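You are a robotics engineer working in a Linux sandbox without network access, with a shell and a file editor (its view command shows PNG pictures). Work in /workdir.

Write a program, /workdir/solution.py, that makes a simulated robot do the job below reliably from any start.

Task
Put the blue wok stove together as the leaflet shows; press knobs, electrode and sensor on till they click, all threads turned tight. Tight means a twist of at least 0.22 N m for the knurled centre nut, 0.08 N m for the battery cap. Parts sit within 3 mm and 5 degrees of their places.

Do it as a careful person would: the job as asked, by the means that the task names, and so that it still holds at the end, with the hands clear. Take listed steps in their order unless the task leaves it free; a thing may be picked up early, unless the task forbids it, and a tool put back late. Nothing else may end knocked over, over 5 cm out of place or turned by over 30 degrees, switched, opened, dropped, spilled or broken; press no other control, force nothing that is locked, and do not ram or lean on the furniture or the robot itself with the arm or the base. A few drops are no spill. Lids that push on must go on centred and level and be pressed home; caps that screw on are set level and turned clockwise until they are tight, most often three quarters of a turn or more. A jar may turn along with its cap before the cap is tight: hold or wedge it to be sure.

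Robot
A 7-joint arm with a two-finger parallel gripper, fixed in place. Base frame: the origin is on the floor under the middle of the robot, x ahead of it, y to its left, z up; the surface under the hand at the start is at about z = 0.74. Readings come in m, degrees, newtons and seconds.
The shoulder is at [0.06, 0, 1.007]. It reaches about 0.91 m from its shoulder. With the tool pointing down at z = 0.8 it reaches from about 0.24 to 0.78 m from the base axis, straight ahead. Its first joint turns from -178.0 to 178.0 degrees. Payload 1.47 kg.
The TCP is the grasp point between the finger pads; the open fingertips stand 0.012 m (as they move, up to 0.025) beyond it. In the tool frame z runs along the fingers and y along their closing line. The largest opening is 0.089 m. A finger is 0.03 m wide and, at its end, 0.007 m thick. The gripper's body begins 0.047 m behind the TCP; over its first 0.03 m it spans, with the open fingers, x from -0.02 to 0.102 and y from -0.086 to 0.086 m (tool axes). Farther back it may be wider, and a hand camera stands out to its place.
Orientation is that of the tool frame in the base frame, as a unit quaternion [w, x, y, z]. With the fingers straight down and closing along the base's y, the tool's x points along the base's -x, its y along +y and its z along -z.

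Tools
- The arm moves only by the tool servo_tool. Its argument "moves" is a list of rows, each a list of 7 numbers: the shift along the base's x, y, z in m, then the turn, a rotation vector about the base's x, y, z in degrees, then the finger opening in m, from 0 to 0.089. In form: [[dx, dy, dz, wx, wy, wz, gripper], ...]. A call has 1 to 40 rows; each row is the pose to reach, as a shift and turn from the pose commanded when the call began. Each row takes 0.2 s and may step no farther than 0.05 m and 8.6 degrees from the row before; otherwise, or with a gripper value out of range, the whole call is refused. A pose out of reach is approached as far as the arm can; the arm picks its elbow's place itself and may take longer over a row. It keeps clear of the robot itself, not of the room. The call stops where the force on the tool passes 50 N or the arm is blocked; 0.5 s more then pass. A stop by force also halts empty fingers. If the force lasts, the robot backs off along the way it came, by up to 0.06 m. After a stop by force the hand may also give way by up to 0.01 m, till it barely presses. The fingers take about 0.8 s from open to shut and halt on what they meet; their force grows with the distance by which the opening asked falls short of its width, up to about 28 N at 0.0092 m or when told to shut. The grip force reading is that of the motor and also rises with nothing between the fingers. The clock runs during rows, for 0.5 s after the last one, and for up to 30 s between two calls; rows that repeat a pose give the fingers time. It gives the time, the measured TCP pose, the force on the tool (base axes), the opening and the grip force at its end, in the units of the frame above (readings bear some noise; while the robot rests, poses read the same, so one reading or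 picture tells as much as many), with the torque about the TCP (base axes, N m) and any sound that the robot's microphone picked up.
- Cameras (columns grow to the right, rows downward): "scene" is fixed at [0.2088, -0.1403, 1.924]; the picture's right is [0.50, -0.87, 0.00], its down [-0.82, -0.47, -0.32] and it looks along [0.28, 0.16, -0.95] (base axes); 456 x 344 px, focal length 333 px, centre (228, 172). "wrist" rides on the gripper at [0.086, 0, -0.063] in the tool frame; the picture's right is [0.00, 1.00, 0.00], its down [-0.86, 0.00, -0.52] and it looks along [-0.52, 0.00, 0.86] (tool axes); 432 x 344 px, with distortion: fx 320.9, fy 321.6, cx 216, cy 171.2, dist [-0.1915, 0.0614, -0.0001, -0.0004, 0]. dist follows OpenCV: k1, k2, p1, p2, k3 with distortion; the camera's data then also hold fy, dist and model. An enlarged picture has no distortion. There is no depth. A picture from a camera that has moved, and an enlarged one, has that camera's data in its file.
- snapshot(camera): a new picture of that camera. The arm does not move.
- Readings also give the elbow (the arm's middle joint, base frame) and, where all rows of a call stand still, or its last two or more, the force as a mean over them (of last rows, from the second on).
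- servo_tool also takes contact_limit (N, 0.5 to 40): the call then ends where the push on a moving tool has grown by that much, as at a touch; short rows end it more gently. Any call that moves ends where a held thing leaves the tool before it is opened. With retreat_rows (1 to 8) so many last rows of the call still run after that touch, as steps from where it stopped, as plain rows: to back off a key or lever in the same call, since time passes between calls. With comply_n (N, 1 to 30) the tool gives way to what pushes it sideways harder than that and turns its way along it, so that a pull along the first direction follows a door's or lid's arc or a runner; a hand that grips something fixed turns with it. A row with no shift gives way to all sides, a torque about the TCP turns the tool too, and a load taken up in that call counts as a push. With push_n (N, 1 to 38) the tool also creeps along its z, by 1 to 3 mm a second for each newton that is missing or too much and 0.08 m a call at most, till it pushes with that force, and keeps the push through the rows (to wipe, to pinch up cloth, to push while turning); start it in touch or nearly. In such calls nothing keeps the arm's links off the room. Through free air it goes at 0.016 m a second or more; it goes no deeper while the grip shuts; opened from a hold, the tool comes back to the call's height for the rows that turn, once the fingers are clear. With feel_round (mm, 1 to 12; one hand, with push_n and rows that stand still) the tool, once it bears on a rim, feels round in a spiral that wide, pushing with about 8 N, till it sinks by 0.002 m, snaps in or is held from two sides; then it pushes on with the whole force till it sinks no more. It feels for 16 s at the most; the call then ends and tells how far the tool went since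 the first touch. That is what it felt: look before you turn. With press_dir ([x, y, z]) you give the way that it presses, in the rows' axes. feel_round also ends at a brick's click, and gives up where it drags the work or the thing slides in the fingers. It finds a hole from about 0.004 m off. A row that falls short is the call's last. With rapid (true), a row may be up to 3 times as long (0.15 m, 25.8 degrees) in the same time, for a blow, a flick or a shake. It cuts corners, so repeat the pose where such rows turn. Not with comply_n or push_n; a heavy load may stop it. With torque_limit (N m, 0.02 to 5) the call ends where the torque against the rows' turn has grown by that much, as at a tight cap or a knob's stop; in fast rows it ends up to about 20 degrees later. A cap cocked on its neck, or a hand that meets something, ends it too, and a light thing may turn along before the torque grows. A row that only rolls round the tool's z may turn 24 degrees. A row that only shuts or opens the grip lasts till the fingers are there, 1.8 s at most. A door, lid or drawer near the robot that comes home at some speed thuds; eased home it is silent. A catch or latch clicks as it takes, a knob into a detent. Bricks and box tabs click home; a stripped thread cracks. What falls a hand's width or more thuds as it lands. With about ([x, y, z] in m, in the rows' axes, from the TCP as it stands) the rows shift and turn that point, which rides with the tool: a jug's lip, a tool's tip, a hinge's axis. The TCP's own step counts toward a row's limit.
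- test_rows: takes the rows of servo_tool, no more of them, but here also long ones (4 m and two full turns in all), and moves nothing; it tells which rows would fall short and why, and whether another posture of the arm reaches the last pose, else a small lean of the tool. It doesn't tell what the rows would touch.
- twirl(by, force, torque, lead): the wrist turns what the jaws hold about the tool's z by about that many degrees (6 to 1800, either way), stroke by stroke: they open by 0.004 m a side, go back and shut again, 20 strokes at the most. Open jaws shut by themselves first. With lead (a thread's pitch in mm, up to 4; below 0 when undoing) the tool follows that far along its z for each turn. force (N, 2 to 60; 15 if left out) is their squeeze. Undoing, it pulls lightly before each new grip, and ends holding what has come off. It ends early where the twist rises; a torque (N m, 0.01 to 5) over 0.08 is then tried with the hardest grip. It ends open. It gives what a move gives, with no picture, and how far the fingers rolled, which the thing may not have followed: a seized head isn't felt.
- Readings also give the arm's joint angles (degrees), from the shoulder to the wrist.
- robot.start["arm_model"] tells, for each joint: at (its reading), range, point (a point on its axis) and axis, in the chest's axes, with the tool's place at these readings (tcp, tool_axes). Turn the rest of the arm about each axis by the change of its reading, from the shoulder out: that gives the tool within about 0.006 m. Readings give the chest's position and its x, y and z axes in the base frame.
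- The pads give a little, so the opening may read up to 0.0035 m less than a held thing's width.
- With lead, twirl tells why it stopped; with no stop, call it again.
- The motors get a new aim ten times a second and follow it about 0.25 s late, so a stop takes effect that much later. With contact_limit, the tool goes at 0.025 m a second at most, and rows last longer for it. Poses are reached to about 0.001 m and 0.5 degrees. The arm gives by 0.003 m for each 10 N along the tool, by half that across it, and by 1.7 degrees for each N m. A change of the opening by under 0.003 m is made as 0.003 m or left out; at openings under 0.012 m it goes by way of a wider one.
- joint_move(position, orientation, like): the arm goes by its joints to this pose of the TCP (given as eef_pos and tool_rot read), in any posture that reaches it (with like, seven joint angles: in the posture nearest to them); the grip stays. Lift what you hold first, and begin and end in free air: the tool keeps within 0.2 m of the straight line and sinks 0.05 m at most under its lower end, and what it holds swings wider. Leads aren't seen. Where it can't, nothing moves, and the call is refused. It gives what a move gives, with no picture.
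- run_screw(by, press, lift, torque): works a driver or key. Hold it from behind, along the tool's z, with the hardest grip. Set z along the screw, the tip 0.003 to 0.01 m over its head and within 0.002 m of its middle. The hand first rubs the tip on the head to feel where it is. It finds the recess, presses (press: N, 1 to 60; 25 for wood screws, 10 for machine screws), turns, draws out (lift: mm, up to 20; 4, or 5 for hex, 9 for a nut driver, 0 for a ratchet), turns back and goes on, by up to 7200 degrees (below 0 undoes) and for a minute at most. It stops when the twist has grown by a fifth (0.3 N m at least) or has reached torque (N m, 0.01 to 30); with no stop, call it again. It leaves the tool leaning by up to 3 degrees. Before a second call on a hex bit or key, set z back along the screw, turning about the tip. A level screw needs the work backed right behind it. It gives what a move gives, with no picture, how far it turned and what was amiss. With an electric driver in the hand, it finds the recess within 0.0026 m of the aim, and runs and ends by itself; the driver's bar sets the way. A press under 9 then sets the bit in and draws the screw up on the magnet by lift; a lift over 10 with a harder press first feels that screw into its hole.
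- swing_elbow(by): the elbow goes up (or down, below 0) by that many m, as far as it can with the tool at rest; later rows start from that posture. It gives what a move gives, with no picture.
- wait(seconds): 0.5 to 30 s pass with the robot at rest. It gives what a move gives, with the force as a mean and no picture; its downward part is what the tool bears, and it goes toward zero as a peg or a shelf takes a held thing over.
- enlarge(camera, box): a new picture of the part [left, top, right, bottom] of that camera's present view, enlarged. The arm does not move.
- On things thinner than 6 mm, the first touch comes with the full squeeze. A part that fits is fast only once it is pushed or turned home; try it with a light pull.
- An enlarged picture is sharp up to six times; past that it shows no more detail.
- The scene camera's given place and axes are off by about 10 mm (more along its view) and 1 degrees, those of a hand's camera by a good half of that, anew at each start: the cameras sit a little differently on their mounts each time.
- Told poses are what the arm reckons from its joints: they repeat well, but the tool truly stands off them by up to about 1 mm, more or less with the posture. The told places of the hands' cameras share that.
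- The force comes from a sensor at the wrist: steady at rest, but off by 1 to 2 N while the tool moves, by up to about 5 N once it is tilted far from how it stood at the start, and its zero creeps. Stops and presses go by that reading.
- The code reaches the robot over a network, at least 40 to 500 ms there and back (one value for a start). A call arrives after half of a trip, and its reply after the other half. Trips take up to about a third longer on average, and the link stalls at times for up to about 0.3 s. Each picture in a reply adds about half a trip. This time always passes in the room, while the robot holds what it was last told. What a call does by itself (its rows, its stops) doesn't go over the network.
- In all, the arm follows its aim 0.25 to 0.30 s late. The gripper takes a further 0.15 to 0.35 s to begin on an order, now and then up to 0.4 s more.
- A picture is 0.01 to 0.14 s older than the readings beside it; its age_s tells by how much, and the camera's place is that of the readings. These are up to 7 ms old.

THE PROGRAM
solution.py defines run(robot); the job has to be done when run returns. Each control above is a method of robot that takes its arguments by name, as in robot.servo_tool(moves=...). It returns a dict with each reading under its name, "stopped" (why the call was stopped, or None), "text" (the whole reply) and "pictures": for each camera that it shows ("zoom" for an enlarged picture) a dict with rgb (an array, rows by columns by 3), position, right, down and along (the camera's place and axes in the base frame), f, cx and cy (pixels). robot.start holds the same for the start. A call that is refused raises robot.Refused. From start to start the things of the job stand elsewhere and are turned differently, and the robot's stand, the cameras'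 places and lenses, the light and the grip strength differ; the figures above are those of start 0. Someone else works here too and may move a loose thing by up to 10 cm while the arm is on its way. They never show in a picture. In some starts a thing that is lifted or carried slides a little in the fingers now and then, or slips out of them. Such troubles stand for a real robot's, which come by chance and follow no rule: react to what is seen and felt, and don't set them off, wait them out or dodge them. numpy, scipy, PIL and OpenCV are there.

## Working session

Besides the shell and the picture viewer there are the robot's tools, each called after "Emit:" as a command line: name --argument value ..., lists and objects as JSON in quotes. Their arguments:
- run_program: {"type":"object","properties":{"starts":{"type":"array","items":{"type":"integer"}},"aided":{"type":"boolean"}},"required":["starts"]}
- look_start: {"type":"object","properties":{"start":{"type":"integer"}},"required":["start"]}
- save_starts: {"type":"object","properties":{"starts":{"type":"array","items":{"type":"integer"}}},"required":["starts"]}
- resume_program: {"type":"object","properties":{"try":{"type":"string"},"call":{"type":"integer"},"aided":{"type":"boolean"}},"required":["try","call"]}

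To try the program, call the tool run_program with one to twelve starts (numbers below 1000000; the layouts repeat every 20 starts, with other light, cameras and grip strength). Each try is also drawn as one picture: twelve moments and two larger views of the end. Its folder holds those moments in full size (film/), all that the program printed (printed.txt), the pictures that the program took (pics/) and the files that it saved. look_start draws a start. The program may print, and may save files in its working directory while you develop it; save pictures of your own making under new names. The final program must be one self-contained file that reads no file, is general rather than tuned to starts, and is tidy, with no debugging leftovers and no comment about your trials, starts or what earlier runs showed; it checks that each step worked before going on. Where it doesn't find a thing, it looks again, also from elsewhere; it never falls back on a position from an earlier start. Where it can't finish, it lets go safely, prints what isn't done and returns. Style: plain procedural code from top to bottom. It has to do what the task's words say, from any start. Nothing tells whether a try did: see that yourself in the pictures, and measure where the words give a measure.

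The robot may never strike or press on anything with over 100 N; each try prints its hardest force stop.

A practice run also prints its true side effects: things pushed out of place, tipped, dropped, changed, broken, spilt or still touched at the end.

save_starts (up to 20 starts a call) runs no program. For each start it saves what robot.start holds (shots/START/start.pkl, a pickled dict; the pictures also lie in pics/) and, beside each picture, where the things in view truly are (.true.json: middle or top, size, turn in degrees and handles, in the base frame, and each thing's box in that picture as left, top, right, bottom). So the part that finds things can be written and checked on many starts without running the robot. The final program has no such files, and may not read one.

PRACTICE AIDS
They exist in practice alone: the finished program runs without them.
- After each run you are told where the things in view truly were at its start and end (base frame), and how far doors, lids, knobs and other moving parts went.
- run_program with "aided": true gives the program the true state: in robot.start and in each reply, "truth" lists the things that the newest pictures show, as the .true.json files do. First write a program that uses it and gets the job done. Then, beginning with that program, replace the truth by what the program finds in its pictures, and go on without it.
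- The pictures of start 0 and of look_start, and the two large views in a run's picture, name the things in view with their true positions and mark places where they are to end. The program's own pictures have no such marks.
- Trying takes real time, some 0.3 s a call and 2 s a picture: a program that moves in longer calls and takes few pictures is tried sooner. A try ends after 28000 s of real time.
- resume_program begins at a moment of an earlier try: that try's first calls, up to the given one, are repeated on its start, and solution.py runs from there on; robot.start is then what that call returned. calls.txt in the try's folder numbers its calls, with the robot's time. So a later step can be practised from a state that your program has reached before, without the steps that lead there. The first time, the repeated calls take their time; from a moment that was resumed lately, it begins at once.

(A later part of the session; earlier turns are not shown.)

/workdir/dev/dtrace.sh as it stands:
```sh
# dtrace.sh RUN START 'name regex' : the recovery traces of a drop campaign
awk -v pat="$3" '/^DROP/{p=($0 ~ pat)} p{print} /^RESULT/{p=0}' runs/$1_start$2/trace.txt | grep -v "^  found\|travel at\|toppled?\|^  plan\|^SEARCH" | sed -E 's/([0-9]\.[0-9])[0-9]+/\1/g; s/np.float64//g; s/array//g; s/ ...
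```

Emit:
run_program --starts '[0,1,2,3,4,5,6,7]' --aided true

```text
start 0: the program ran to its end; ended at 1584 s after 747 calls; force stops 0; side effects: none; picture: runs/052_start0/film.png
truly, at the start (base frame, m): wok stove body middle [0.534, 0.03, 0.792], turned -90.0 degrees; drip pan middle [0.425, 0.277, 0.749], turned -9.0 degrees; air collar middle [0.546, 0.216, 0.749], turned -117.0 degrees; burner body middle [0.652, -0.185, 0.754], turned -91.0 degrees; large flame ring middle [0.417, 0.441, 0.753], turned 102.0 degrees; small flame ring middle [0.668, 0.218, 0.75], turned -83.0 degrees; burner cap middle [0.45, -0.138, 0.748], turned 16.0 degrees; wind shield middle [0.689, 0.395, 0.77], turned 23.0 degrees; igniter battery middle [0.553, -0.138, 0.765], turned -33.0 degrees; pan support middle [0.644, -0.34, 0.803], turned -15.0 degrees; pan support middle [0.635, -0.375, 0.803], turned -15.0 degrees; pan support middle [0.625, -0.409, 0.803], turned -15.0 degrees; pan support middle [0.616, -0.444, 0.803], turned -15.0 degrees; knurled centre nut middle [0.543, -0.247, 0.75], turned -177.0 degrees; battery cap middle [0.523, -0.339, 0.757], turned 107.0 degrees; valve knob middle [0.346, -0.223, 0.751], turned 158.0 degrees
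truly, at the end (base frame, m): wok stove body middle [0.534, 0.03, 0.792], turned -90.0 degrees; drip pan middle [0.559, 0.029, 0.795], turned -29.0 degrees; burner body middle [0.561, 0.03, 0.821], turned -71.0 degrees; large flame ring middle [0.559, 0.03, 0.832], turned 33.0 degrees; small flame ring middle [0.56, 0.03, 0.833], turned -87.0 degrees; burner cap middle [0.56, 0.03, 0.857], turned 86.0 degrees; wind shield middle [0.559, 0.03, 0.81], turned -2.0 degrees; pan support middle [0.628, 0.098, 0.831], turned 45.0 degrees; pan support middle [0.628, -0.039, 0.831], turned -45.0 degrees; pan support middle [0.492, 0.099, 0.831], turned 135.0 degrees; pan support middle [0.491, -0.038, 0.831], turned -135.0 degrees; spark electrode middle [0.56, 0.108, 0.82], turned -175.0 degrees; flame sensor middle [0.56, -0.048, 0.82], turned -135.0 degrees; battery cap middle [0.405, -0.056, 0.821], turned -175.0 degrees; valve knob middle [0.405, 0.115, 0.797], turned -105.0 degrees; valve knob middle [0.405, 0.059, 0.797], turned 65.0 degrees
The stove is put together.

start 1: the program ran to its end; ended at 2755 s after 1429 calls; force stops 0; side effects: none; picture: runs/052_start1/film.png
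truly, at the start (base frame, m): wok stove body middle [0.502, -0.011, 0.792], turned -89.0 degrees; drip pan middle [0.414, 0.239, 0.749], turned -100.0 degrees; air collar middle [0.583, 0.144, 0.749], turned -2.0 degrees; burner body middle [0.563, -0.237, 0.754], turned -75.0 degrees; large flame ring middle [0.416, 0.408, 0.753], turned -91.0 degrees; small flame ring middle [0.71, 0.167, 0.75], turned -104.0 degrees; burner cap middle [0.567, -0.475, 0.748], turned -67.0 degrees; wind shield middle [0.617, 0.33, 0.77], turned -90.0 degrees; igniter battery middle [0.586, -0.39, 0.765], turned 166.0 degrees; pan support middle [0.759, -0.366, 0.803], turned -28.0 degrees; pan support middle [0.742, -0.398, 0.803], turned -28.0 degrees; pan support middle [0.725, -0.43, 0.803], turned -28.0 degrees; pan support middle [0.708, -0.462, 0.803], turned -28.0 degrees; knurled centre nut middle [0.355, -0.34, 0.75], turned -165.0 degrees; spark electrode middle [0.419, -0.323, 0.776], turned -77.0 degrees; battery cap middle [0.538, -0.345, 0.757], turned -7.0 degrees
truly, at the end (base frame, m): wok stove body middle [0.502, -0.011, 0.792], turned -89.0 degrees; drip pan middle [0.528, -0.01, 0.795], turned -149.0 degrees; burner body middle [0.528, -0.011, 0.821], turned -49.0 degrees; large flame ring middle [0.528, -0.011, 0.832], turned 141.0 degrees; small flame ring middle [0.528, -0.01, 0.833], turned -103.0 degrees; burner cap middle [0.528, -0.011, 0.857], turned -20.0 degrees; wind shield middle [0.529, -0.01, 0.81], turned -133.0 degrees; pan support middle [0.595, 0.059, 0.831], turned 46.0 degrees; pan support middle [0.597, -0.078, 0.831], turned -44.0 degrees; pan support middle [0.459, 0.057, 0.831], turned 136.0 degrees; pan support middle [0.378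, -0.101, 0.783], turned -36.0 degrees; spark electrode middle [0.527, 0.067, 0.82], turned 26.0 degrees; flame sensor middle [0.53, -0.088, 0.82], turned -99.0 degrees; battery cap middle [0.375, -0.099, 0.821], turned 66.0 degrees; valve knob middle [0.373, 0.016, 0.797], turned 22.0 degrees; valve knob middle [0.372, 0.072, 0.797], turned -180.0 degrees
Not done: support 4

start 2: the program ran to its end; ended at 1842 s after 1147 calls; force stops 0; side effects: ws support was dropped, not set down; ws support was dropped, not set down; ws cap was dropped, not set down; ws support was dropped, not set down; ws support was dropped, not set down; picture: runs/052_start2/film.png
truly, at the start (base frame, m): wok stove body middle [0.45, -0.35, 0.792], turned -139.0 degrees; drip pan middle [0.512, -0.09, 0.749], turned -141.0 degrees; air collar middle [0.649, -0.3, 0.749], turned 51.0 degrees; burner body middle [0.347, -0.573, 0.754], turned -136.0 degrees; large flame ring middle [0.688, 0.072, 0.753], turned 36.0 degrees; small flame ring middle [0.593, -0.227, 0.75], turned -141.0 degrees; burner cap middle [0.128, -0.535, 0.748], turned 72.0 degrees; wind shield middle [0.757, -0.146, 0.77], turned 54.0 degrees; pan support middle [0.319, -0.68, 0.803], turned -45.0 degrees; pan support middle [0.294, -0.705, 0.803], turned -45.0 degrees; pan support middle [0.268, -0.731, 0.803], turned -45.0 degrees; pan support middle [0.242, -0.756, 0.803], turned -45.0 degrees; knurled centre nut middle [0.034, -0.578, 0.75], turned 23.0 degrees; battery cap middle [0.154, -0.665, 0.757], turned -58.0 degrees; valve knob middle [0.066, -0.438, 0.751], turned -68.0 degrees; valve knob middle [0.361, -0.103, 0.751], turned 167.0 degrees
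truly, at the end (base frame, m): wok stove body middle [0.45, -0.35, 0.792], turned -139.0 degrees; drip pan middle [0.467, -0.37, 0.795], turned -161.0 degrees; burner body middle [0.467, -0.37, 0.821], turned -112.0 degrees; large flame ring middle [0.467, -0.37, 0.832], turned 53.0 degrees; small flame ring middle [0.467, -0.37, 0.833], turned -140.0 degrees; burner cap middle [0.468, -0.371, 0.857], turned 104.0 degrees; wind shield middle [0.468, -0.37, 0.81], turned 4.0 degrees; pan support middle [0.564, -0.378, 0.831], turned -4.0 degrees; pan support middle [0.46, -0.466, 0.831], turned -94.0 degrees; pan support middle [0.475, -0.274, 0.831], turned 86.0 degrees; pan support middle [0.651, -0.432, 0.743], turned 150.0 degrees; spark electrode middle [0.526, -0.319, 0.82], turned -117.0 degrees; flame sensor middle [0.408, -0.421, 0.82], turned 153.0 degrees; battery cap middle [0.301, -0.309, 0.821], turned 154.0 degrees; valve knob middle [0.431, -0.197, 0.797], turned 22.0 degrees; valve knob middle [0.346, -0.27, 0.797], turned -172.0 degrees
Not done: support 4

start 3: the program ran to its end; ended at 2364 s after 1202 calls; force stops 0; side effects: none; picture: runs/052_start3/film.png
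truly, at the start (base frame, m): wok stove body middle [0.524, 0.022, 0.792], turned -91.0 degrees; drip pan middle [0.426, 0.228, 0.749], turned -90.0 degrees; air collar middle [0.536, 0.182, 0.749], turned -29.0 degrees; burner body middle [0.602, -0.19, 0.754], turned -79.0 degrees; large flame ring middle [0.399, 0.415, 0.753], turned 73.0 degrees; small flame ring middle [0.745, 0.196, 0.75], turned -65.0 degrees; burner cap middle [0.793, -0.224, 0.748], turned 2.0 degrees; wind shield middle [0.635, 0.384, 0.77], turned 161.0 degrees; igniter battery middle [0.743, -0.274, 0.765], turned -174.0 degrees; pan support middle [0.618, -0.294, 0.803], turned -2.0 degrees; pan support middle [0.617, -0.33, 0.803], turned -2.0 degrees; pan support middle [0.616, -0.366, 0.803], turned -2.0 degrees; pan support middle [0.614, -0.402, 0.803], turned -2.0 degrees; knurled centre nut middle [0.367, -0.155, 0.75], turned 8.0 degrees; battery cap middle [0.554, -0.524, 0.757], turned 15.0 degrees; valve knob middle [0.376, -0.215, 0.751], turned -8.0 degrees
truly, at the end (base frame, m): wok stove body middle [0.524, 0.022, 0.792], turned -91.0 degrees; drip pan middle [0.55, 0.021, 0.795], turned -106.0 degrees; burner body middle [0.55, 0.022, 0.821], turned -55.0 degrees; large flame ring middle [0.551, 0.022, 0.832], turned 42.0 degrees; small flame ring middle [0.55, 0.022, 0.833], turned -101.0 degrees; burner cap middle [0.55, 0.022, 0.857], turned 11.0 degrees; wind shield middle [0.551, 0.023, 0.81], turned 109.0 degrees; pan support middle [0.62, 0.089, 0.831], turned 44.0 degrees; pan support middle [0.618, -0.047, 0.831], turned -46.0 degrees; pan support middle [0.483, 0.092, 0.831], turned 134.0 degrees; pan support middle [0.481, -0.045, 0.831], turned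 -136.0 degrees; spark electrode middle [0.552, 0.1, 0.82], turned -84.0 degrees; flame sensor middle [0.549, -0.056, 0.82], turned -95.0 degrees; battery cap middle [0.394, -0.061, 0.821], turned 110.0 degrees; valve knob middle [0.397, 0.11, 0.797], turned 81.0 degrees; valve knob middle [0.396, 0.054, 0.797], turned 49.0 degrees
The stove is put together.

start 4: the program ran to its end; ended at 1916 s after 1137 calls; force stops 0; side effects: none; picture: runs/052_start4/film.png
truly, at the start (base frame, m): wok stove body middle [0.401, -0.296, 0.792], turned -133.0 degrees; drip pan middle [0.466, -0.056, 0.749], turned 129.0 degrees; air collar middle [0.563, -0.211, 0.749], turned 122.0 degrees; burner body middle [0.266, -0.464, 0.754], turned 138.0 degrees; large flame ring middle [0.655, 0.13, 0.753], turned -60.0 degrees; small flame ring middle [0.643, -0.094, 0.75], turned 38.0 degrees; burner cap middle [0.36, -0.541, 0.748], turned 32.0 degrees; wind shield middle [0.835, -0.169, 0.77], turned -48.0 degrees; igniter battery middle [0.331, -0.689, 0.765], turned 9.0 degrees; pan support middle [0.219, -0.564, 0.803], turned -47.0 degrees; pan support middle [0.193, -0.589, 0.803], turned -47.0 degrees; pan support middle [0.166, -0.613, 0.803], turned -47.0 degrees; pan support middle [0.14, -0.638, 0.803], turned -47.0 degrees; knurled centre nut middle [0.084, -0.552, 0.75], turned 108.0 degrees; battery cap middle [0.227, -0.36, 0.757], turned 9.0 degrees; valve knob middle [0.327, -0.075, 0.751], turned 39.0 degrees
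truly, at the end (base frame, m): wok stove body middle [0.401, -0.296, 0.792], turned -133.0 degrees; drip pan middle [0.419, -0.314, 0.795], turned 110.0 degrees; burner body middle [0.421, -0.314, 0.821], turned 160.0 degrees; large flame ring middle [0.42, -0.313, 0.832], turned 150.0 degrees; small flame ring middle [0.42, -0.314, 0.833], turned 3.0 degrees; burner cap middle [0.421, -0.313, 0.857], turned 49.0 degrees; wind shield middle [0.42, -0.314, 0.81], turned -21.0 degrees; pan support middle [0.517, -0.309, 0.831], turned 2.0 degrees; pan support middle [0.425, -0.41, 0.831], turned -88.0 degrees; pan support middle [0.416, -0.217, 0.831], turned 92.0 degrees; pan support middle [0.324, -0.317, 0.831], turned -178.0 degrees; spark electrode middle [0.51, -0.046, 0.746], turned 61.0 degrees; flame sensor middle [0.368, -0.371, 0.82], turned 162.0 degrees; battery cap middle [0.248, -0.272, 0.821], turned 88.0 degrees; valve knob middle [0.288, -0.228, 0.797], turned 67.0 degrees; valve knob middle [0.326, -0.187, 0.797], turned 57.0 degrees
Not done: electrode

start 5: the program ran to its end; ended at 2417 s after 1188 calls; force stops 0; side effects: none; picture: runs/052_start5/film.png
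truly, at the start (base frame, m): wok stove body middle [0.484, 0.03, 0.792], turned -90.0 degrees; drip pan middle [0.363, 0.255, 0.749], turned -87.0 degrees; air collar middle [0.492, 0.243, 0.749], turned 53.0 degrees; burner body middle [0.564, -0.192, 0.754], turned -166.0 degrees; large flame ring middle [0.352, 0.486, 0.753], turned 96.0 degrees; small flame ring middle [0.558, 0.259, 0.75], turned 92.0 degrees; burner cap middle [0.44, -0.153, 0.748], turned -173.0 degrees; wind shield middle [0.601, 0.478, 0.77], turned 120.0 degrees; igniter battery middle [0.773, -0.303, 0.765], turned 152.0 degrees; pan support middle [0.546, -0.355, 0.803], turned -8.0 degrees; pan support middle [0.541, -0.391, 0.803], turned -8.0 degrees; pan support middle [0.536, -0.426, 0.803], turned -8.0 degrees; pan support middle [0.531, -0.462, 0.803], turned -8.0 degrees; knurled centre nut middle [0.407, -0.422, 0.75], turned 28.0 degrees; spark electrode middle [0.4, -0.265, 0.776], turned -90.0 degrees; flame sensor middle [0.4, -0.315, 0.776], turned -90.0 degrees
truly, at the end (base frame, m): wok stove body middle [0.484, 0.03, 0.792], turned -90.0 degrees; drip pan middle [0.51, 0.029, 0.795], turned -111.0 degrees; burner body middle [0.51, 0.03, 0.821], turned -142.0 degrees; large flame ring middle [0.51, 0.03, 0.832], turned 115.0 degrees; small flame ring middle [0.51, 0.03, 0.833], turned -18.0 degrees; burner cap middle [0.51, 0.029, 0.857], turned -152.0 degrees; wind shield middle [0.511, 0.029, 0.81], turned 75.0 degrees; pan support middle [0.579, 0.098, 0.831], turned 45.0 degrees; pan support middle [0.579, -0.038, 0.831], turned -45.0 degrees; pan support middle [0.442, 0.098, 0.831], turned 135.0 degrees; pan support middle [0.37, -0.008, 0.783], turned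 38.0 degrees; spark electrode middle [0.51, 0.108, 0.82], turned 41.0 degrees; flame sensor middle [0.51, -0.048, 0.82], turned -134.0 degrees; battery cap middle [0.355, -0.056, 0.821], turned 153.0 degrees; valve knob middle [0.355, 0.115, 0.797], turned 119.0 degrees; valve knob middle [0.355, 0.003, 0.797], turned -119.0 degrees
Not done: support 4

start 6: the program ran to its end; ended at 2951 s after 1811 calls; force stops 0; side effects: none; picture: runs/052_start6/film.png
truly, at the start (base frame, m): wok stove body middle [0.465, -0.284, 0.792], turned -141.0 degrees; drip pan middle [0.521, 0.002, 0.749], turned -132.0 degrees; air collar middle [0.61, -0.078, 0.749], turned -127.0 degrees; burner body middle [0.317, -0.482, 0.754], turned -145.0 degrees; large flame ring middle [0.681, 0.116, 0.753], turned -153.0 degrees; small flame ring middle [0.633, -0.174, 0.75], turned -101.0 degrees; burner cap middle [0.284, -0.154, 0.748], turned -130.0 degrees; wind shield middle [0.819, -0.096, 0.77], turned -114.0 degrees; igniter battery middle [0.285, -0.342, 0.765], turned 122.0 degrees; pan support middle [0.284, -0.612, 0.803], turned -60.0 degrees; pan support middle [0.253, -0.63, 0.803], turned -60.0 degrees; pan support middle [0.222, -0.648, 0.803], turned -60.0 degrees; pan support middle [0.191, -0.666, 0.803], turned -60.0 degrees; knurled centre nut middle [0.227, -0.21, 0.75], turned -130.0 degrees; battery cap middle [0.017, -0.406, 0.757], turned -175.0 degrees; valve knob middle [0.186, -0.529, 0.751], turned 107.0 degrees
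truly, at the end (base frame, m): wok stove body middle [0.465, -0.284, 0.792], turned -141.0 degrees; drip pan middle [0.481, -0.304, 0.795], turned -170.0 degrees; burner body middle [0.481, -0.303, 0.821], turned -121.0 degrees; large flame ring middle [0.482, -0.303, 0.832], turned -143.0 degrees; small flame ring middle [0.482, -0.304, 0.833], turned -137.0 degrees; burner cap middle [0.482, -0.304, 0.857], turned -121.0 degrees; wind shield middle [0.482, -0.304, 0.81], turned -84.0 degrees; pan support middle [0.577, -0.315, 0.831], turned -6.0 degrees; pan support middle [0.471, -0.401, 0.831], turned -96.0 degrees; pan support middle [0.491, -0.208, 0.831], turned 82.0 degrees; pan support middle [0.282, -0.733, 0.743], turned 104.0 degrees; spark electrode middle [0.542, -0.255, 0.82], turned -26.0 degrees; flame sensor middle [0.42, -0.353, 0.82], turned -30.0 degrees; battery cap middle [0.317, -0.237, 0.821], turned -81.0 degrees; valve knob middle [0.407, -0.165, 0.797], turned 115.0 degrees; valve knob middle [0.363, -0.2, 0.797], turned -80.0 degrees
Not done: support 4, knob 1

start 7: the program ran to its end; ended at 1548 s after 917 calls; force stops 0; side effects: none; picture: runs/052_start7/film.png
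truly, at the start (base frame, m): wok stove body middle [0.455, 0.032, 0.792], turned -89.0 degrees; drip pan middle [0.344, 0.257, 0.749], turned -102.0 degrees; air collar middle [0.52, 0.2, 0.749], turned 27.0 degrees; burner body middle [0.552, -0.195, 0.754], turned -78.0 degrees; large flame ring middle [0.357, 0.502, 0.753], turned -164.0 degrees; small flame ring middle [0.664, 0.215, 0.75], turned 6.0 degrees; wind shield middle [0.557, 0.417, 0.77], turned -96.0 degrees; igniter battery middle [0.712, -0.352, 0.765], turned -124.0 degrees; pan support middle [0.555, -0.35, 0.803], turned 18.0 degrees; pan support middle [0.566, -0.384, 0.803], turned 18.0 degrees; pan support middle [0.577, -0.418, 0.803], turned 18.0 degrees; pan support middle [0.589, -0.453, 0.803], turned 18.0 degrees; spark electrode middle [0.421, -0.219, 0.776], turned -94.0 degrees; flame sensor middle [0.417, -0.269, 0.776], turned -94.0 degrees; valve knob middle [0.355, -0.141, 0.751], turned 37.0 degrees; valve knob middle [0.43, -0.156, 0.751], turned -70.0 degrees
truly, at the end (base frame, m): wok stove body middle [0.455, 0.032, 0.792], turned -89.0 degrees; drip pan middle [0.48, 0.033, 0.795], turned -126.0 degrees; burner body middle [0.481, 0.033, 0.821], turned -52.0 degrees; large flame ring middle [0.48, 0.032, 0.832], turned 56.0 degrees; small flame ring middle [0.481, 0.032, 0.833], turned -103.0 degrees; burner cap middle [0.48, 0.033, 0.857], turned -35.0 degrees; wind shield middle [0.481, 0.032, 0.81], turned -151.0 degrees; pan support middle [0.548, 0.102, 0.831], turned 46.0 degrees; pan support middle [0.55, -0.035, 0.831], turned -44.0 degrees; pan support middle [0.411, 0.099, 0.831], turned 136.0 degrees; pan support middle [0.414, -0.038, 0.831], turned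 -134.0 degrees; spark electrode middle [0.479, 0.11, 0.82], turned -77.0 degrees; flame sensor middle [0.482, -0.046, 0.82], turned -144.0 degrees; battery cap middle [0.327, -0.057, 0.821], turned 166.0 degrees; valve knob middle [0.324, 0.114, 0.797], turned 131.0 degrees; valve knob middle [0.325, 0.058, 0.797], turned -36.0 degrees
The stove is put together.
```

```bash
cd /workdir; for s in 0 1 2 3 4 5 6 7; do echo "#### $s"; grep -h "^DROP\|^RESULT\|^FINAL\|Traceback\|^END" runs/052_start$s/trace.txt | cut -c1-150; done
```

```text
#### 0
DROP electrode 23 hand [563.  -4. 207.] 0.0
RESULT electrode True 206 s
DROP sensor 8 hand [ 458. -323.  176.] 0.0
RESULT sensor True 73 s
DROP support 3 3 hand [ 632. -412.  145.] 0.0
RESULT support 3 True 88 s
DROP knob 2 10 hand [ 451. -453.  196.] 0.0
RESULT knob 2 True 87 s
FINAL nut:?
END 1582.3 cpu 97 MB 309
#### 1
DROP electrode 28 hand [530.  50. 208.] 0.0
RESULT electrode True 198 s
DROP sensor 7 hand [ 435. -375.  158.] 0.0
RESULT sensor True 74 s
DROP support 3 9 hand [ 727. -428.  254.] 0.0
RESULT support 3 True 166 s
DROP support 4 31 hand [450. -90. 273.] 0.0
RESULT support 4 False 570 s
RESULT support 4 False 621 s
FINAL nut:? support 4:[-82.5, -20.4, -48.4]/90 knob 3:[-0.5, 56.4, -0.9]/0
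END 2754.1 cpu 492 MB 468
#### 2
DROP burner cap 12 hand [ 128. -535.  179.] 0.0
RESULT burner cap True 49 s
DROP electrode 9 hand [ 217. -390.  208.] 0.0
RESULT electrode True 120 s
DROP sensor 8 hand [ 182. -425.  189.] 0.0
RESULT sensor True 60 s
DROP support 1 13 hand [ 423. -607.  258.] 0.0
RESULT support 1 True 188 s
DROP support 2 13 hand [ 383. -616.  257.] 0.0
RESULT support 2 True 176 s
DROP support 3 11 hand [ 267. -716.  288.] 0.0
RESULT support 3 True 104 s
DROP support 4 18 hand [ 325. -595.  259.] 0.0
RESULT support 4 False 162 s
RESULT support 4 False 125 s
DROP battery cap 20 hand [ 301. -338.  167.] 0.0
RESULT battery cap True 178 s
FINAL nut:? support 4:[90.0, -103.4, -0.4]/0 battery:?
END 1841.3 cpu 282 MB 459
#### 3
DROP electrode 30 hand [551. 106. 208.] 0.0
RESULT electrode False 209 s
RESULT electrode True 33 s
DROP sensor 16 hand [ 548. -113.  192.] 0.0
RESULT sensor True 158 s
DROP support 1 4 hand [ 628. -295.  144.] 0.0
RESULT support 1 True 79 s
DROP support 2 4 hand [ 626. -330.  144.] 0.0
RESULT support 2 True 90 s
DROP support 3 5 hand [ 625. -365.  144.] 0.0
RESULT support 3 True 129 s
DROP support 4 23 hand [ 539. -150.  254.] 0.0
RESULT support 4 False 325 s
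RESULT support 4 True 324 s
FINAL nut:? battery:?
END 2363.5 cpu 247 MB 435
#### 4
DROP large ring 22 hand [ 523. -253.  184.] 0.0
RESULT large ring True 60 s
DROP electrode 19 hand [ 302. -325.  207.] 0.0
RESULT electrode False 186 s
RESULT electrode False 228 s
DROP sensor 11 hand [ 111. -353.  208.] 0.0
RESULT sensor True 64 s
DROP support 1 7 hand [ 226. -569.  217.] 0.0
RESULT support 1 True 170 s
DROP support 3 15 hand [ 248. -563.  284.] 0.0
RESULT support 3 True 225 s
DROP support 4 9 hand [ 144. -646.  238.] 0.0
RESULT support 4 True 85 s
FINAL nut:? electrode:[37.0, 210.3, -74.3]/90 knob 1:[-37.7, -40.9, -0.9]/0
END 1915.7 cpu 224 MB 465
#### 5
DROP sensor 11 hand [ 405. -319.  193.] 0.0
RESULT sensor True 75 s
DROP support 2 3 hand [ 552. -392.  144.] 0.0
RESULT support 2 True 84 s
DROP support 3 35 hand [427. 115. 284.] 0.0
RESULT support 3 True 278 s
DROP support 4 32 hand [426. -56. 254.] 0.0
RESULT support 4 False 256 s
RESULT support 4 False 535 s
FINAL collar:? support 4:[-71.2, 30.7, -48.4]/90 knob 2:[0.0, 55.9, -0.9]/0
END 2415.5 cpu 376 MB 475
#### 6
DROP electrode 31 hand [ 546. -251.  207.] 0.0
RESULT electrode True 165 s
DROP sensor 8 hand [ 128. -423.  188.] 0.0
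RESULT sensor True 73 s
DROP support 4 11 hand [ 196. -662.  253.] 0.0
RESULT support 4 False 159 s
RESULT support 4 False 155 s
DROP battery 5 hand [ 285. -343.   96.] 0.0
RESULT battery True 83 s
DROP knob 1 21 hand [ 383. -224.  216.] 0.0
RESULT knob 1 False 709 s
RESULT knob 1 False 426 s
FINAL support 4:[106.4, 85.6, -0.4]/0 knob 1:[-43.7, -34.9, -0.9]/0
END 2949.8 cpu 388 MB 487
#### 7
DROP electrode 13 hand [ 455. -167.  209.] 0.0
RESULT electrode True 125 s
DROP support 2 10 hand [ 575. -381.  253.] 0.0
RESULT support 2 True 225 s
DROP support 3 11 hand [ 577. -415.  285.] 0.0
RESULT support 3 True 71 s
DROP battery cap 22 hand [ 358. -139.  225.] 0.0
RESULT battery cap True 259 s
FINAL nut:? knob 3:[-1.6, 55.7, -0.9]/0
END 1547.5 cpu 190 MB 456
```

```bash
cd /workdir && bash dev/dtrace.sh 052 2 'support 4' 170 | head -50; echo; echo ======; bash dev/dtrace.sh 052 6 'support 4' 170 | head -40; echo =====;  bash dev/dtrace.sh 052 4 'electrode' 170 | head -70
```

```text
DROP support 4 18 hand  325. -595. 259. 0.0
 INTERRUPTED  37.0 -234.4 -49.4 36.7 0.3 -73.9 0.0
 LOST support 4  322.6 -608.9 898.0  564., -378., 91., 0,  460., -466., 91., 0,  475., -274., 91., 0,  404., -631., 3., 90
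 STAND UP 90,  751.2, -177.9, 15, 3.3 98
 hover -0.2 0. -0.  0.6 
 down  0.0 -0.4 0.4 -0.0 -0.0 -0.1  0. -0.3 0.2
 shut 20.0  0.1 -0.3 0.3
 held -0.9 0.  0.5
 LOST support 4  751.2 -177.9 743.   564., -378., 91., 0,  460., -466., 91., 0,  705., -150., 3., 90
 STAND UP 0,  299.3, -659.8, 45, 3.4 -179
 hover -0.1 0. -0.  0.6 
 down  0.6 -0.0 -0.1 0. 0.1 0.0  1. -0.1 -0.2
 shut 20.0  0.9 -0.3 0. 
 held -0.5 0.  0.6
 HEARD 'heard: thud, thud'
 stopped: stopped in row 7: the held thing left the tool; the commanded pose is now the measured one  0.8 0.1 -0.2
 INTERRUPTED  198.3 2.2 -389.2 10.5 58.0 39.2 0.0
 LOST fallen support  665.4 -345.2 943.6 
 STAND UP None 101
 WAY OUT fallen support 0 inf False
 LOST support 4  610.2 -468.7 743.   564., -378., 91., 0,  460., -466., 91., 0,  651., -432., 3., 90
 ASKEW support 4 7  650.1, -432.0, 741.8 , 90 0.5 0.5, 0.5, 0.1
 WAY OUT support 4 0 inf False
 WAY OUT fallen support 0 inf False
 NUDGE support 4 0 
RESULT support 4 False 162 s

======
DROP support 4 11 hand  196. -662. 253. 0.0
 INTERRUPTED  123.1 -387.8 -59.7 1.1 -0.3 -127.2 0.0
 LOST support 4  200.5 -668.5 896.6  577., -315., 91., 0,  471., -401., 91., 0,  491., -208., 91., 0,  282., -733., 3., 90
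 STAND UP None 91
 WAY OUT fallen support 0 inf False
 LOST support 4  228. -729.3 743.   577., -315., 91., 0,  471., -401., 91., 0,  491., -208., 91., 0,  282., -733., 3., 90
 ASKEW support 4 7  279.9, -733.2, 744.8, 91 0.6 0.6, 0.6, 0.6
 WAY OUT support 4 0 inf False
 WAY OUT fallen support 0 inf False
 NUDGE support 4 0 
 LOST support 4  226.0 -729.1 745.5  577., -315., 91., 0,  471., -401., 91., 0,  491., -208., 91., 0,  282., -733., 3., 90
 STAND UP None 91
 WAY OUT fallen support 0 inf False
 NUDGE support 4 0 
 LOST support 4  228.3 -729.5 743.   577., -315., 91., 0,  471., -401., 91., 0,  491., -208., 91., 0,  282., -733., 3., 90
 ASKEW support 4 7  279.9, -732.9, 745.2 , 91 0.6 0.6, 0.6, 0.6
 WAY OUT support 4 0 inf False
 WAY OUT fallen support 0 inf False
 NUDGE support 4 0 
RESULT support 4 False 159 s
=====
DROP electrode 19 hand  302. -325. 207. 0.0
 INTERRUPTED -174.2 -78.9 -74.3 0.1 0.0 61.9 0.0
 LOST electrode  295.1 -323.2 900.0  218., -333., 7., 90
 STAND UP None -112
 WAY OUT electrode 0 inf False
 LOST electrode  246.3 -327.3 746.5   218., -333., 7., 90
 ASKEW electrode 7  217.9, -331.0, 746.7, 90 0.4 0.4, 0.4, 0.4, 0.3, 0.3, 0.3
 WAY OUT electrode 0 inf False
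 NUDGE electrode 42 26.0, -10.0, 28.0, 23.0, -129.0
 LOST electrode  245.6 -327.2 746.7 
 STAND UP None -111
 WAY OUT electrode 0 inf False
 NUDGE electrode 23 22.0, -13.0, 26.0, 22.0, -113.0
 LOST electrode  246.1 -326.1 746.5  
 ASKEW electrode 7  220.4, -343.8, 746.7, 90 0.3 0.3, 0.3, 0.3, 0.2, 0.2, 0.2
 WAY OUT electrode 0 inf False
 NUDGE electrode 42 31.0, -3.0, 28.0, 25.0, -126.0
RESULT electrode False 186 s
```

```bash
cd /workdir && grep -n "^DROP electrode" runs/052_start4/trace.txt; awk '/^RESULT electrode/{n++} n==1' runs/052_start4/trace.txt | grep -v "^  found\|travel at\|toppled?\|^  plan\|^SEARCH" | sed -E 's/([0-9]\.[0-9])[0-9]+/\1/g; s/np.float64//g; s/array//g; s/  +/ /g; s/.tilt., //g; s/[][()]//g' | cut -c1-150 | head -40;  echo =====;  bash dev/dtrace.sh 052 6 'knob 1' 170 | head -90
```

```text
157:DROP electrode 19 hand [ 302. -325.  207.] 0.0
RESULT electrode False 186 s
== electrode 744.7
 LOST electrode  248.0 -338.9 746.8 
 MOVED battery cap 0.2
 STAND UP None -95
 WAY OUT electrode 0 inf False
 LOST electrode  245.4 -333.3 746.5   220., -346., 6., 90
 ASKEW electrode 7  219.9, -344.1, 746.4, 90 0.3 0.3, 0.3, 0.3, 0.3, 0.3, 0.2
 WAY OUT electrode 0 inf False
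 NUDGE electrode 20 25.0, -9.0, 22.0, 23.0, -129.0
 LOST electrode  245.7 -333.1 746.3   220., -346., 6., 90
 STAND UP None -95
 WAY OUT electrode 0 inf False
 NUDGE electrode 10 19.0, 43.0, -9.0, 25.0, 152.0
 LOST electrode  245.7 -332.8 746.5  
 ASKEW electrode 7  189.1, -302.0, 746.8, 90 0.4 0.4, 0.4, 0.4, 0.3, 0.3, 0.3
 WAY OUT electrode 15 12.4 482.0, -60.0, 754.0, 90, 0, 0, 3.0, 0.0, 25.0
 down -0.7 -0.6 0.5 0.0 0.3 -0.0  0. -0.1 0.5
 shut 12.7 -0.7 -0.4 0.7
 LOST electrode 482. -60. 754.5 509., -61., 7., 90
 STAND UP 90, 534.7, -58.0, 15, 7.4 7
 hover -0. -0.6 0.  0.7 TRUE -0.2 -1.0 0.5  tilt 90 z -1, 14
 down 0.2 0.1 0.7 0.5 0.0 0.4 -0.9 -0.2 0.2
 shut 12.7 -0.7 -0.3 0.1
 held -0. -0.3 0.3
 LOST electrode 534.7 -58.0 746.5  510., -46., 6., 90
=====
DROP knob 1 21 hand  383. -224. 216. 0.0
 INTERRUPTED  -65.1 96.1 -105.3 -0. -0.3 21.2 0.0
 LOST knob 1  383.6 -224.1 927.5   186., -529., 11., 0
 hover -0.1 3.6 0.  0.4 TRUE  98.8 -178.1 0.1 tilt 0 z 0, 22
 down -0.1 -0.1 0.1 -0.0 0.1 -0.1 -0.1 -0.2 0.5
 shut 32.9 -0.1 -0.3 0.8
 held  0.4 -0.1 0.2
 stove -0.8 -1.3 0.0 0.4 2.9
 slide  0.6 -0.0 -0.8 -0.0 -0.7 0.  0.5 0.5 TRUE -264.7 -399.0 -82.4 tilt 0 z 0, 22
 lowered 0. 0. 0. 0.7 0.5 14.1 -1.2 0.3 3.1
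 slide  0. 0.2 -0.0 0.2 -0.6 0.0 0.4 0.4 TRUE -263.3 -398.2 -63.4 tilt 0 z 0, 22
 lowered 0. 0. 0.  1.2 -0.0 13.5 -1.2 0.3 3.4
 slide -0.0 0.2 -0.0 0.1 -0.7 0.0 0.4 0.4 TRUE -263.4 -399.4 -63.4 tilt 0 z 0, 22
 lowered -0.8 -1. 0.   0.4 -0.0 13.1 -0.3 0.1 1.7
 slide -0.0 0.2 -0.1 0.2 -0.8 0.0 0.4 0.4 TRUE -260.9 -399.2 -63.8 tilt 0 z 0, 22
 lowered 0.8 1. 0.   0.8 -0.1 13.5 -0.4 0.2 2. 
 slide -0.0 0.0 -0.0 0.0 -0.7 0.  0.5 0.5 TRUE -264.7 -399.1 -63.6 tilt 0 z 0, 22
 lowered  1. -0.8 0.  1.2 0.4 13.5 -0.4 0. 1.1
 slide  0.0 0.0 -0.1 0. -0.7 0.  0.5 0.5 TRUE -263.0 -397.8 -63.3 tilt 0 z 0, 22
 lowered -1. 0.8 0.  1.3 0.5 13.4 -0.6 0.2 2. 
 slide -0.0 -0. -0.1 0.0 -0.8 -0.0 0.5 0.5 TRUE -262.4 -400.5 -63.2 tilt 0 z 0, 22
 lowered -1.7 -2. 0.  1.5 0.7  13.3 0.1 0. 0.5
 slide -0.0 0.0 -0. 0.0 -0.0 0.  0.5 0.5 TRUE -260.0 -398.8 -63.2 tilt 0 z 0, 22
 lowered 1.7 2. 0.  1.6 0.3 13.3  0. -0.1 0.9
 slide -0.0 0.0 -0.1 -0.0 -0.7 -0.  0.4 0.5 TRUE -265.7 -398.7 -63.4 tilt 0 z 0, 22
 lowered  2. -1.7 0.  1.1 0.0 13.4 -0.1 -0.1 1. 
 slide -0.0 0.0 -0.1 0.0 -0.8 0.0 0.5 0.5 TRUE -262.5 -397.1 -63.7 tilt 0 z 0, 22
 lowered -2. 1.7 0.   1.5 -0.0 13.7 -0.4 0.1 1.3
 slide -0.0 -0.0 0. 0.0 -0.2 -0.  0.5 0.5 TRUE -263.1 -401.4 -63.0 tilt 0 z 0, 22
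 lowered -2.5 -3. 0.  1.5 0.5  12.9 -0.9 0.3 2.8
 slide -0.0 -0.0 0.0 0.0 -0.1 0.0 0.5 0.5 TRUE -259.5 -398.8 -64.2  tilt 0 z 0, 22
 lowered 2.5 3. 0.   1.1 -0.1 13.5 -0.7 0.2 2. 
 slide -0.0 -0.0 -0.1 0.0 -1.1 0.0 0.5 0.5 TRUE -266.3 -399.2 -63.5 tilt 0 z 0, 22
 lowered  3. -2.5 0.  1.0 0.3  13.1 0.1 0.1 0.5
 slide -0.0 0.0 -0.0 -0.0 -0.2 -0.0 0.5 0.5 TRUE -262.1 -395.1 -63.5 tilt 0 z 0, 22
 lowered -3. 2.5 0.  1.6 0.7 13.0 -0.5 0.2 1.7
 slide -0.0 -0. -0.0 0.0 -0.3 0.0 0.4 0.4 TRUE  98.3 -174.0 -29.5 tilt 0 z 0, 22
 hover  0.1 -0.1 0.  0.4 TRUE  98.6 -177.9 0.1 tilt 0 z 0, 22
 down -0.0 0.1 -0.3 0.1 0.1 0.2 -0.1 0.1 0.7
 shut 32.5 -0.1 0.2 0.6
 held 0.2 0.0 0.2
 stove -0.5 -1.2 -0.0 0.4 3.1
 slide  0.3 0.2 -0.4 -0.0 -0.5 0.  0.5 0.5 TRUE -264.5 -399.3 -81.0 tilt 0 z 0, 22
 lowered 0. 0. 0. 0.0 0.3 12.2 0. 0. 0.7
 slide  0.5 0.2 -0.7 0.3 -0.6 0.0 0.5 0.5 TRUE -263.5 -398.2 -64.5 tilt 0 z 0, 22
 lowered 0. 0. 0.  1.4 -0.2 13.5 0. 0. 1.
 slide  0.0 -0.1 -0.1 -0.1 -0.9 -0.0 0.5 0.5 TRUE -263.7 -399.2 -63.6 tilt 0 z 0, 22
 lowered -0.8 -1. 0.  0.8 0.3 13.4 -0.4 0.2 1.3
 slide  0.0 0.0 -0.0 -0.0 -0.2 -0.  0.4 0.4 TRUE -262.3 -398.3 -63.2  tilt 0 z 0, 22
 lowered 0.8 1. 0.  1.3 0.2 13.1 -0.5 0.1 1.4
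 slide -0.0 0.0 -0.0 0.0 -1.1 -0.0 0.5 0.5 TRUE -264.7 -398.7 -63.5 tilt 0 z 0, 22
 lowered  1. -0.8 0.   0.7 -0.0 13.3 -0.4 0.3 1.3
 slide  0.1 -0.0 -0.2 -0.0 -0.7 -0.0 0.5 0.5 TRUE -262.6 -398.1 -64.1 tilt 0 z 0, 22
 lowered -1. 0.8 0.  1.7 0.7 14.2 -0.4 0.2 1.5
 slide -0.0 0.0 0.0 -0.1 -0.5 -0.0 0.5 0.5 TRUE -263.8 -399.0 -62.8 tilt 0 z 0, 22
 lowered -1.7 -2. 0.  2.2 0.1 12.9 -0.1 0. 0.5
 slide -0.0 0.0 -0.0 0.0 -0.6 0.0 0.5 0.5 TRUE -261.2 -398.3 -63.9 tilt 0 z 0, 22
 lowered 1.7 2. 0.  1.6 0.5  12.7 -0.5 0.1 1.6
 slide -0.1 0.0 0.0 -0.0 -1.2 0.  0.5 0.5 TRUE -265.7 -398.4 -63.7 tilt 0 z 0, 22
 lowered  2. -1.7 0.  2.2 0.1 12.9 -0.2 0.1 1.1
 slide  0.1 -0.1 -0.1 -0.0 -0.5 -0.0 0.5 0.5 TRUE -263.2 -397.1 -64.  tilt 0 z 0, 22
 lowered -2. 1.7 0.   1.9 -0.4 12.4 -0.3 0.1 0.6
 slide  0.1 -0.1 -0.3 -0.1 -1.1 -0.0 0.5 0.5 TRUE -263.7 -402.0 -64.6 tilt 0 z 0, 22
 lowered -2.5 -3. 0.   1.5 -0.0 13.5 -0.9 0.1 2.3
 slide -0.0 0.0 0.0 0.2 0.0 0.0 0.4 0.4 TRUE -258.3 -399.5 -63.  tilt 0 z 0, 22
 lowered 2.5 3. 0.  2.5 0.6 12.5 -0.4 0.2 0.9
 slide  0.3 -0.1 -0.3 0.1 1.2 0.0 0.4 0.5 TRUE -268.2 -398.4 -64.1  tilt 0 z 0, 22
 lowered  3. -2.5 0.  1.4 0.5 13.0 -0.8 0.3 1.5
 slide  0.1 -0.0 -0.1 -0. -0.1 -0.  0.4 0.5 TRUE -263.2 -394.6 -64.2 tilt 0 z 0, 22
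 lowered -3. 2.5 0.  1.4 0.0 12.9 -0.2 0.2 1.2
 slide -8.0 0.2 3.0 0.1 4.1 -0.  0.0 0.4 TRUE  99.1 -185.2 -26.1 tilt 0 z 0, 22
 hover  1.2 -5.3 0.  0.4 TRUE  97.3 -172.5 0.1 tilt 0 z 0, 22
 down  0.9 0.2 0.2 -0.1 -0.1 0.0 0. 0.1 0.6
 shut 31.9 -0.1 0.2 0.6
 held  0.4 -0.0 0.2
 stove -0.6 -1.3 0.0 0.4 2.9
 slide  2.9 0.0 -3.5 0.0 -3.0 -0.  0.3 0.5 TRUE -266.8 -399.2 -85.9  tilt 0 z 0, 22
 lowered 0. 0. 0. 0.8 0.4 16.4 -0.7 0. 1.5
 slide  0.0 0. -0.0 0.0 -0.0 -0.  0.4 0.4 TRUE -263.2 -398.6 -63.1 tilt 0 z 0, 22
 lowered 0. 0. 0. 0.9 0.0 16.2 -0.4 0. 1.2
 slide  0.0 0.0 -0.0 0.1 -0.0 0.  0.4 0.4 TRUE -262.6 -399.2 -63.7 tilt 0 z 0, 22
 lowered -0.8 -1. 0.   0.6 -0.5 16.0 -0.4 -0.1 1.4
 slide  0.0 0.0 -0.0 0.1 -0. 0.  0.4 0.4 TRUE -262.1 -399.1 -64.2 tilt 0 z 0, 22
 lowered 0.8 1. 0.  1.7 0.3 16.6 -0.4 -0.1 0.9
 slide -0.0 0.0 -0.0 0.0 -1.1 0.0 0.4 0.5 TRUE -263.6 -399.0 -62.7 tilt 0 z 0, 22
 lowered  1. -0.8 0.  1.5 0.1 15.8 -0.5 -0.1 1.3
 slide  0.1 -0.0 -0.1 0.0 -0.2 -0.  0.5 0.5 TRUE -263.0 -397.4 -63.9 tilt 0 z 0, 22
 lowered -1. 0.8 0.  2.1 0.  16.1 -0.8 0.1 1.8
 slide  0.0 -0.1 -0.1 0. -0.4 -0.0 0.4 0.4 TRUE -263.1 -400.7 -63.8 tilt 0 z 0, 22
 lowered -1.7 -2. 0.  1.4 0.1  15.8 -0.6 0.1 1.5
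```

```bash
cd /workdir && cat dev/off.py; grep -n "BODY_BOXES\|def finger_boxes\|def fingertips" -A8 src/p2_vision.py | head -60
```

```text
"""offline harness"""
import pickle,glob,sys,time,os
def load_src(*parts):
    src=''.join(open('/workdir/src/'+p).read() for p in parts)
    exec(compile(src,'src','exec'),globals())
load_src(*[os.path.basename(p) for p in sorted(glob.glob('/workdir/src/p[0-3]*.py'))])
np.set_printoptions(precision=2,suppress=True,linewidth=170)
if 'paint_odds' not in globals():
    def paint_odds(soft): return None
NAMES={'wok stove body':'stove','drip pan':'pan','air collar':'collar','burner body':'burner','large flame ring':'large ring','small flame ring':'small ring','burner cap':'burner cap','wind shield':'shield','igniter battery':'battery','pan support':'support','knurled centre nut':'nut','spark electrode':'electrode','flame sensor':'sensor','battery cap':'battery cap','valve knob':'knob'}
def true_pose(t):
    k=NAMES[t['name']]; c=np.array(t['centre'])*1000; z=t['foot_top_z'][0]*1000
    if k=='stove': return pose((*(c+26*towards(t['yaw']+90))[:2],z),t['yaw']+90)
    if k=='support': return pose((*(c+16.6*towards(t['yaw']))[:2],z),t['yaw'])
    return pose((*c[:2],z),0)
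def survey_log(s):
    L=pickle.load(open(glob.glob('/workdir/runs/01[01]_start%d/log.pkl'%s)[0],'rb'))
    T={}
    for l in L:
        for t in l['truth'] or []: T[(t['name'],tuple(t['centre']))]=t
    return L,[(NAMES[t['name']],true_pose(t)) for t in T.values() if t['name'] in NAMES]
def log_shot(l,cal=np.eye(4),wood=np.array([4.77,.26,0.])):
    l['pic']['opening']=l['width']*1000; s=new_shot(l['pic'],cal,wood); s.rgb=l['pic']['rgb']; return s
def draw(shot,things,sc=1,others=(),im=None,col=(255,0,255)):
    if im is None: im=cv2.resize(shot.rgb[:,:,::-1],None,fx=sc,fy=sc,interpolation=cv2.INTER_CUBIC)
    for form,fr in things:
        P,_=seen_edges(shot,form,fr,others)
        for u,v in (project(shot,P)+.5)*sc-.5: cv2.circle(im,(int(round(u*16)),int(round(v*16))),10,col,-1,cv2.LINE_AA,4)
    return im
def mont(ims,cols,out):
    h=max(i.shape[0] for i in ims);w=max(i.shape[1] for i in ims)
    ims=[np.pad(i,((0,h-i.shape[0]),(0,w-i.shape[1]),(0,0))) for i in ims]
    while len(ims)%cols: ims.append(ims[0]*0)
    cv2.imwrite(out,np.vstack([np.hstack(ims[i:i+cols]) for i in range(0,len(ims),cols)]))
def vec(T): return np.r_[T[:3,3],Rotation.from_matrix(T[:3,:3]).as_rotvec(degrees=True)]

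def load_log(d):
    d=glob.glob('/workdir/runs/'+d)[0]; L=pickle.load(open(d+'/log.pkl','rb'))
    if os.path.exists(d+'/pictures.pkl'):
        with open(d+'/pictures.pkl','rb') as f: L['pictures']=[pickle.load(f) for _ in L['pictures']]
    return L
def load_job():
    src=''.join(l for p in ('p4_survey.py','p5_job.py') for l in open('/workdir/src/'+p) if '#DBG' not in l)
    exec(compile(src,'job','exec'),globals())
def restore(p):
    state.things={}
    for k,T in p['things'].items(): remember(k,T)
    z=new_shot(p,p['cal'],p['wood']); z.rgb=p['rgb']; state.hand=z.hand; state.calibration=p['cal']; state.opening=p['opening']; return z
def truth_of(p,name,frame):
    mid=apply(frame,SHAPES[kind_of(name)].middle)
    c=[t for t in p['truth'] or [] if NAMES.get(t['name'])==kind_of(name)]
    if not c: return None,None
    t=min(c,key=lambda t: length(np.array(t['centre'])*1000-mid)); return np.array(t['centre'])*1000,t['tilt']
10:def fingertips(opening):
11-    """How far the fingertips stand beyond the TCP."""
12-    return float(np.sqrt(55 ** 2 - (opening / 2 - 8.95) ** 2) - 30.04)
13-
14-
15:def finger_boxes(opening):
16-    """The low and high corners of the boxes that hold the two fingers."""
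17-    tip, gap = fingertips(opening), opening / 2
18-    one = np.array([[[-16, gap, tip - 41], [16, gap + 7, tip]],
19-                    [[-9, gap, tip - 41], [9, gap + 14, tip - 6]],
20-                    [[-15, gap, tip - 71], [15, gap + 16, tip - 41]],
21-                    [[-8, gap, tip - 85], [8, gap + 45, tip - 50]]])
22-    other = one.copy()
23-    other[:, :, 1] = -one[:, ::-1, 1]
--
27:BODY_BOXES = np.array([[[-24, -56, -100], [24, 56, -47]],
28-                       [[-40, -56, -260], [40, 56, -100]],
29-                       [[-56, -19, -126], [0, 19, -82]],
30-                       [[0, -22, -130], [106, 22, -60]]], float)
31-
32-
33-# ---------------------------------------------------------------------------------------------
34-# Pictures: what is seen of a thing, how well that agrees with a picture, and the best pose
35-# ---------------------------------------------------------------------------------------------
```

```bash
cd /workdir && grep -n "nudge" runs/052_start4/replies.txt | cut -c1-220 | head -24; grep -n -B12 -A2 "left the tool" runs/052_start2/replies.txt | cut -c1-200; grep -l "left the tool" runs/052_*/replies.txt
```

```text
240:628.5 set_opening<nudge<stands_ready [ 293.7 -233.6  267.8] -89 [-0.2, -0.2, 0.0] [0.03, -0.03, 0.0] 0.0 
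241:632.4 travel<nudge<stands_ready [ 207.3 -303.3   69.2] -129 [-0.2, -0.2, 0.0] [0.05, -0.02, 0.0] 0.0 
242:635.0 nudge<stands_ready [ 206.8 -303.1   29.3] -129 [-0.2, -0.2, 0.4] [0.05, -0.03, 0.0] 0.0 
243:639.2 nudge<stands_ready [ 161.9 -356.9   29.1] -129 [-0.2, -0.4, -0.1] [0.08, -0.02, 0.0] 0.0 
244:642.6 nudge<stands_ready [ 207.4 -303.1   30.1] -129 [-0.2, -0.3, 0.0] [0.05, -0.03, 0.0] 0.0 
245:645.2 rise_clear<nudge<stands_ready [ 207.  -303.1  329.9] -129 [-0.3, -0.4, 0.1] [0.07, -0.02, 0.0] 0.0 
248:659.4 set_opening<nudge<stands_ready [  68.7 -478.4  421.1] -269 [-0.2, -0.3, 0.1] [0.09, -0.01, -0.01] 0.0 
249:667.9 travel<nudge<stands_ready [ 203.9 -303.7   68. ] -113 [-0.6, -0.3, 0.1] [0.05, -0.08, -0.01] 0.0 
250:670.5 nudge<stands_ready [ 204.2 -304.4   28.1] -113 [-0.2, -0.2, 0.1] [0.04, -0.03, -0.01] 0.0 
251:674.8 nudge<stands_ready [ 176.6 -368.5   28.4] -113 [-0.1, -0.1, 0.2] [0.03, 0.0, -0.01] 0.0 
252:678.1 nudge<stands_ready [ 204.3 -304.7   28.6] -112 [-0.4, -0.2, -0.1] [0.04, -0.05, 0.0] 0.0 
253:681.0 rise_clear<nudge<stands_ready [ 204.2 -304.1  329.9] -113 [-0.3, -0.4, 0.0] [0.07, -0.03, -0.01] 0.0 
263:728.0 set_opening<nudge<stands_ready [ 293.2 -233.6  268. ] -89 [-0.4, -0.4, -0.2] [0.07, -0.05, 0.0] 0.0 
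264:731.9 travel<nudge<stands_ready [ 215.9 -315.7   71.3] -126 [-0.4, -0.5, 0.3] [0.07, -0.06, 0.0] 0.0 
265:734.5 nudge<stands_ready [ 216.4 -316.    31.3] -126 [-0.4, -0.3, 0.0] [0.06, -0.05, -0.01] 0.0 
266:738.7 nudge<stands_ready [ 174.5 -371.8   31.2] -127 [-0.5, -0.2, 0.1] [0.03, -0.06, 0.0] 0.0 
267:742.1 nudge<stands_ready [ 215.4 -315.4   31.3] -126 [-0.3, -0.1, 0.1] [0.03, -0.04, 0.0] 0.0 
268:744.7 rise_clear<nudge<stands_ready [ 215.5 -315.4  329.6] -126 [-0.6, -0.1, 0.0] [0.03, -0.07, -0.01] 0.0 
279:809.0 set_opening<nudge<stands_ready [ 256.4 -249.2  268.4] -96 [-0.6, -0.4, 0.5] [0.07, -0.08, 0.0] 0.0 
280:812.7 travel<nudge<stands_ready [ 210.5 -322.6   68.8] -129 [-0.6, 0.0, 0.2] [0.01, -0.08, 0.0] 0.0 
281:815.3 nudge<stands_ready [ 210.9 -323.3   29.5] -130 [-0.3, -0.2, 0.4] [0.03, -0.04, 0.0] 0.0 
282:819.5 nudge<stands_ready [ 165.5 -376.9   29.3] -129 [-0.3, 0.1, 0.3] [0.0, -0.02, -0.01] 0.0 
283:822.9 nudge<stands_ready [ 210.6 -322.4   29.1] -129 [-0.6, -0.2, 0.2] [0.05, -0.09, -0.01] 0.0 
284:825.7 rise_clear<nudge<stands_ready [ 210.5 -322.5  329.8] -129 [-0.4, -0.3, 0.0] [0.05, -0.05, -0.01] 0.0 
519-1280.6 let_go<set_down [ 684.9 -162.9   67.5] -193 [0.6, 0.4, -0.1] [-0.05, 0.07, -0.02] 26.5 
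520-1282.6 let_go<set_down [ 685.2 -163.4  137.4] -193 [0.7, 0.1, -0.1] [-0.02, 0.07, -0.01] 26.5 
521-1284.8 rise_clear<find_again<find_again [ 685.5 -163.1  329.8] -193 [0.5, 0.0, -0.1] [0.0, 0.05, 0.0] 88.3 
522-1286.5 swing<from_above<shots_over<locate<<genexpr> [ 600.6 -139.8  421.7] -194 [0.6, -0.1, 0.1] [0.02, 0.07, -0.01] 88.3 
523-1305.5 travel<hover_over<take_hold [ 680.3 -161.1   99.2] -194 [1.0, 0.0, 0.1] [0.01, 0.09, -0.03] 34.0 
524-1306.7 move_exactly<hover_over<take_hold [ 680.7 -161.8   81.2] -194 [1.1, 0.2, 0.0] [0.0, 0.09, -0.03] 34.0 
525-1307.7 move_exactly<hover_over<take_hold [ 680.6 -161.1   79.8] -194 [1.1, 0.0, -0.1] [0.0, 0.08, -0.03] 34.0 
526-1308.6 move_exactly<hover_over<take_hold [ 679.8 -162.2   79.9] -193 [1.1, 0.1, -0.2] [-0.01, 0.07, -0.04] 34.0 
527-1311.8 take_hold<grasp [ 680.8 -161.6   31. ] -194 [1.0, -0.1, -0.2] [0.02, 0.06, -0.01] 34.0 
528-1313.2 set_opening<take_hold<grasp [ 680.7 -161.5   30.8] -194 [0.9, -0.3, 0.0] [0.01, 0.08, -0.01] 20.0 
529-1315.3 comes_free<transfer [ 680.9 -161.5   65.6] -194 [1.2, -0.2, -1.5] [0.02, 0.08, -0.01] 20.0 
530-1318.2 travel<carry<set_down [ 680.8 -161.5  263.5] -194 [1.2, 0.2, -1.5] [-0.03, 0.07, -0.05] 20.0 
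531:1320.2 travel<carry<set_down [ 616.6 -350.7  263.4] -174 [0.8, 0.1, -0.2] [-0.02, 0.08, 0.0] 0.0 stopped in row 7: the held thing left the tool; the commanded pose is now the measured one
532-1321.5 rise_clear<find_again<find_again [ 616.2 -350.8  329.5] -174 [0.6, 0.4, -0.3] [-0.07, 0.04, -0.01] 85.6 
533-1323.1 swing<from_above<shots_over<locate<<genexpr> [ 544.9 -276.3  420.9] -210 [1.0, -0.6, -0.3] [0.07, 0.08, 0.0] 88.3 
runs/052_start2/replies.txt
runs/052_start3/replies.txt
runs/052_start4/replies.txt
```

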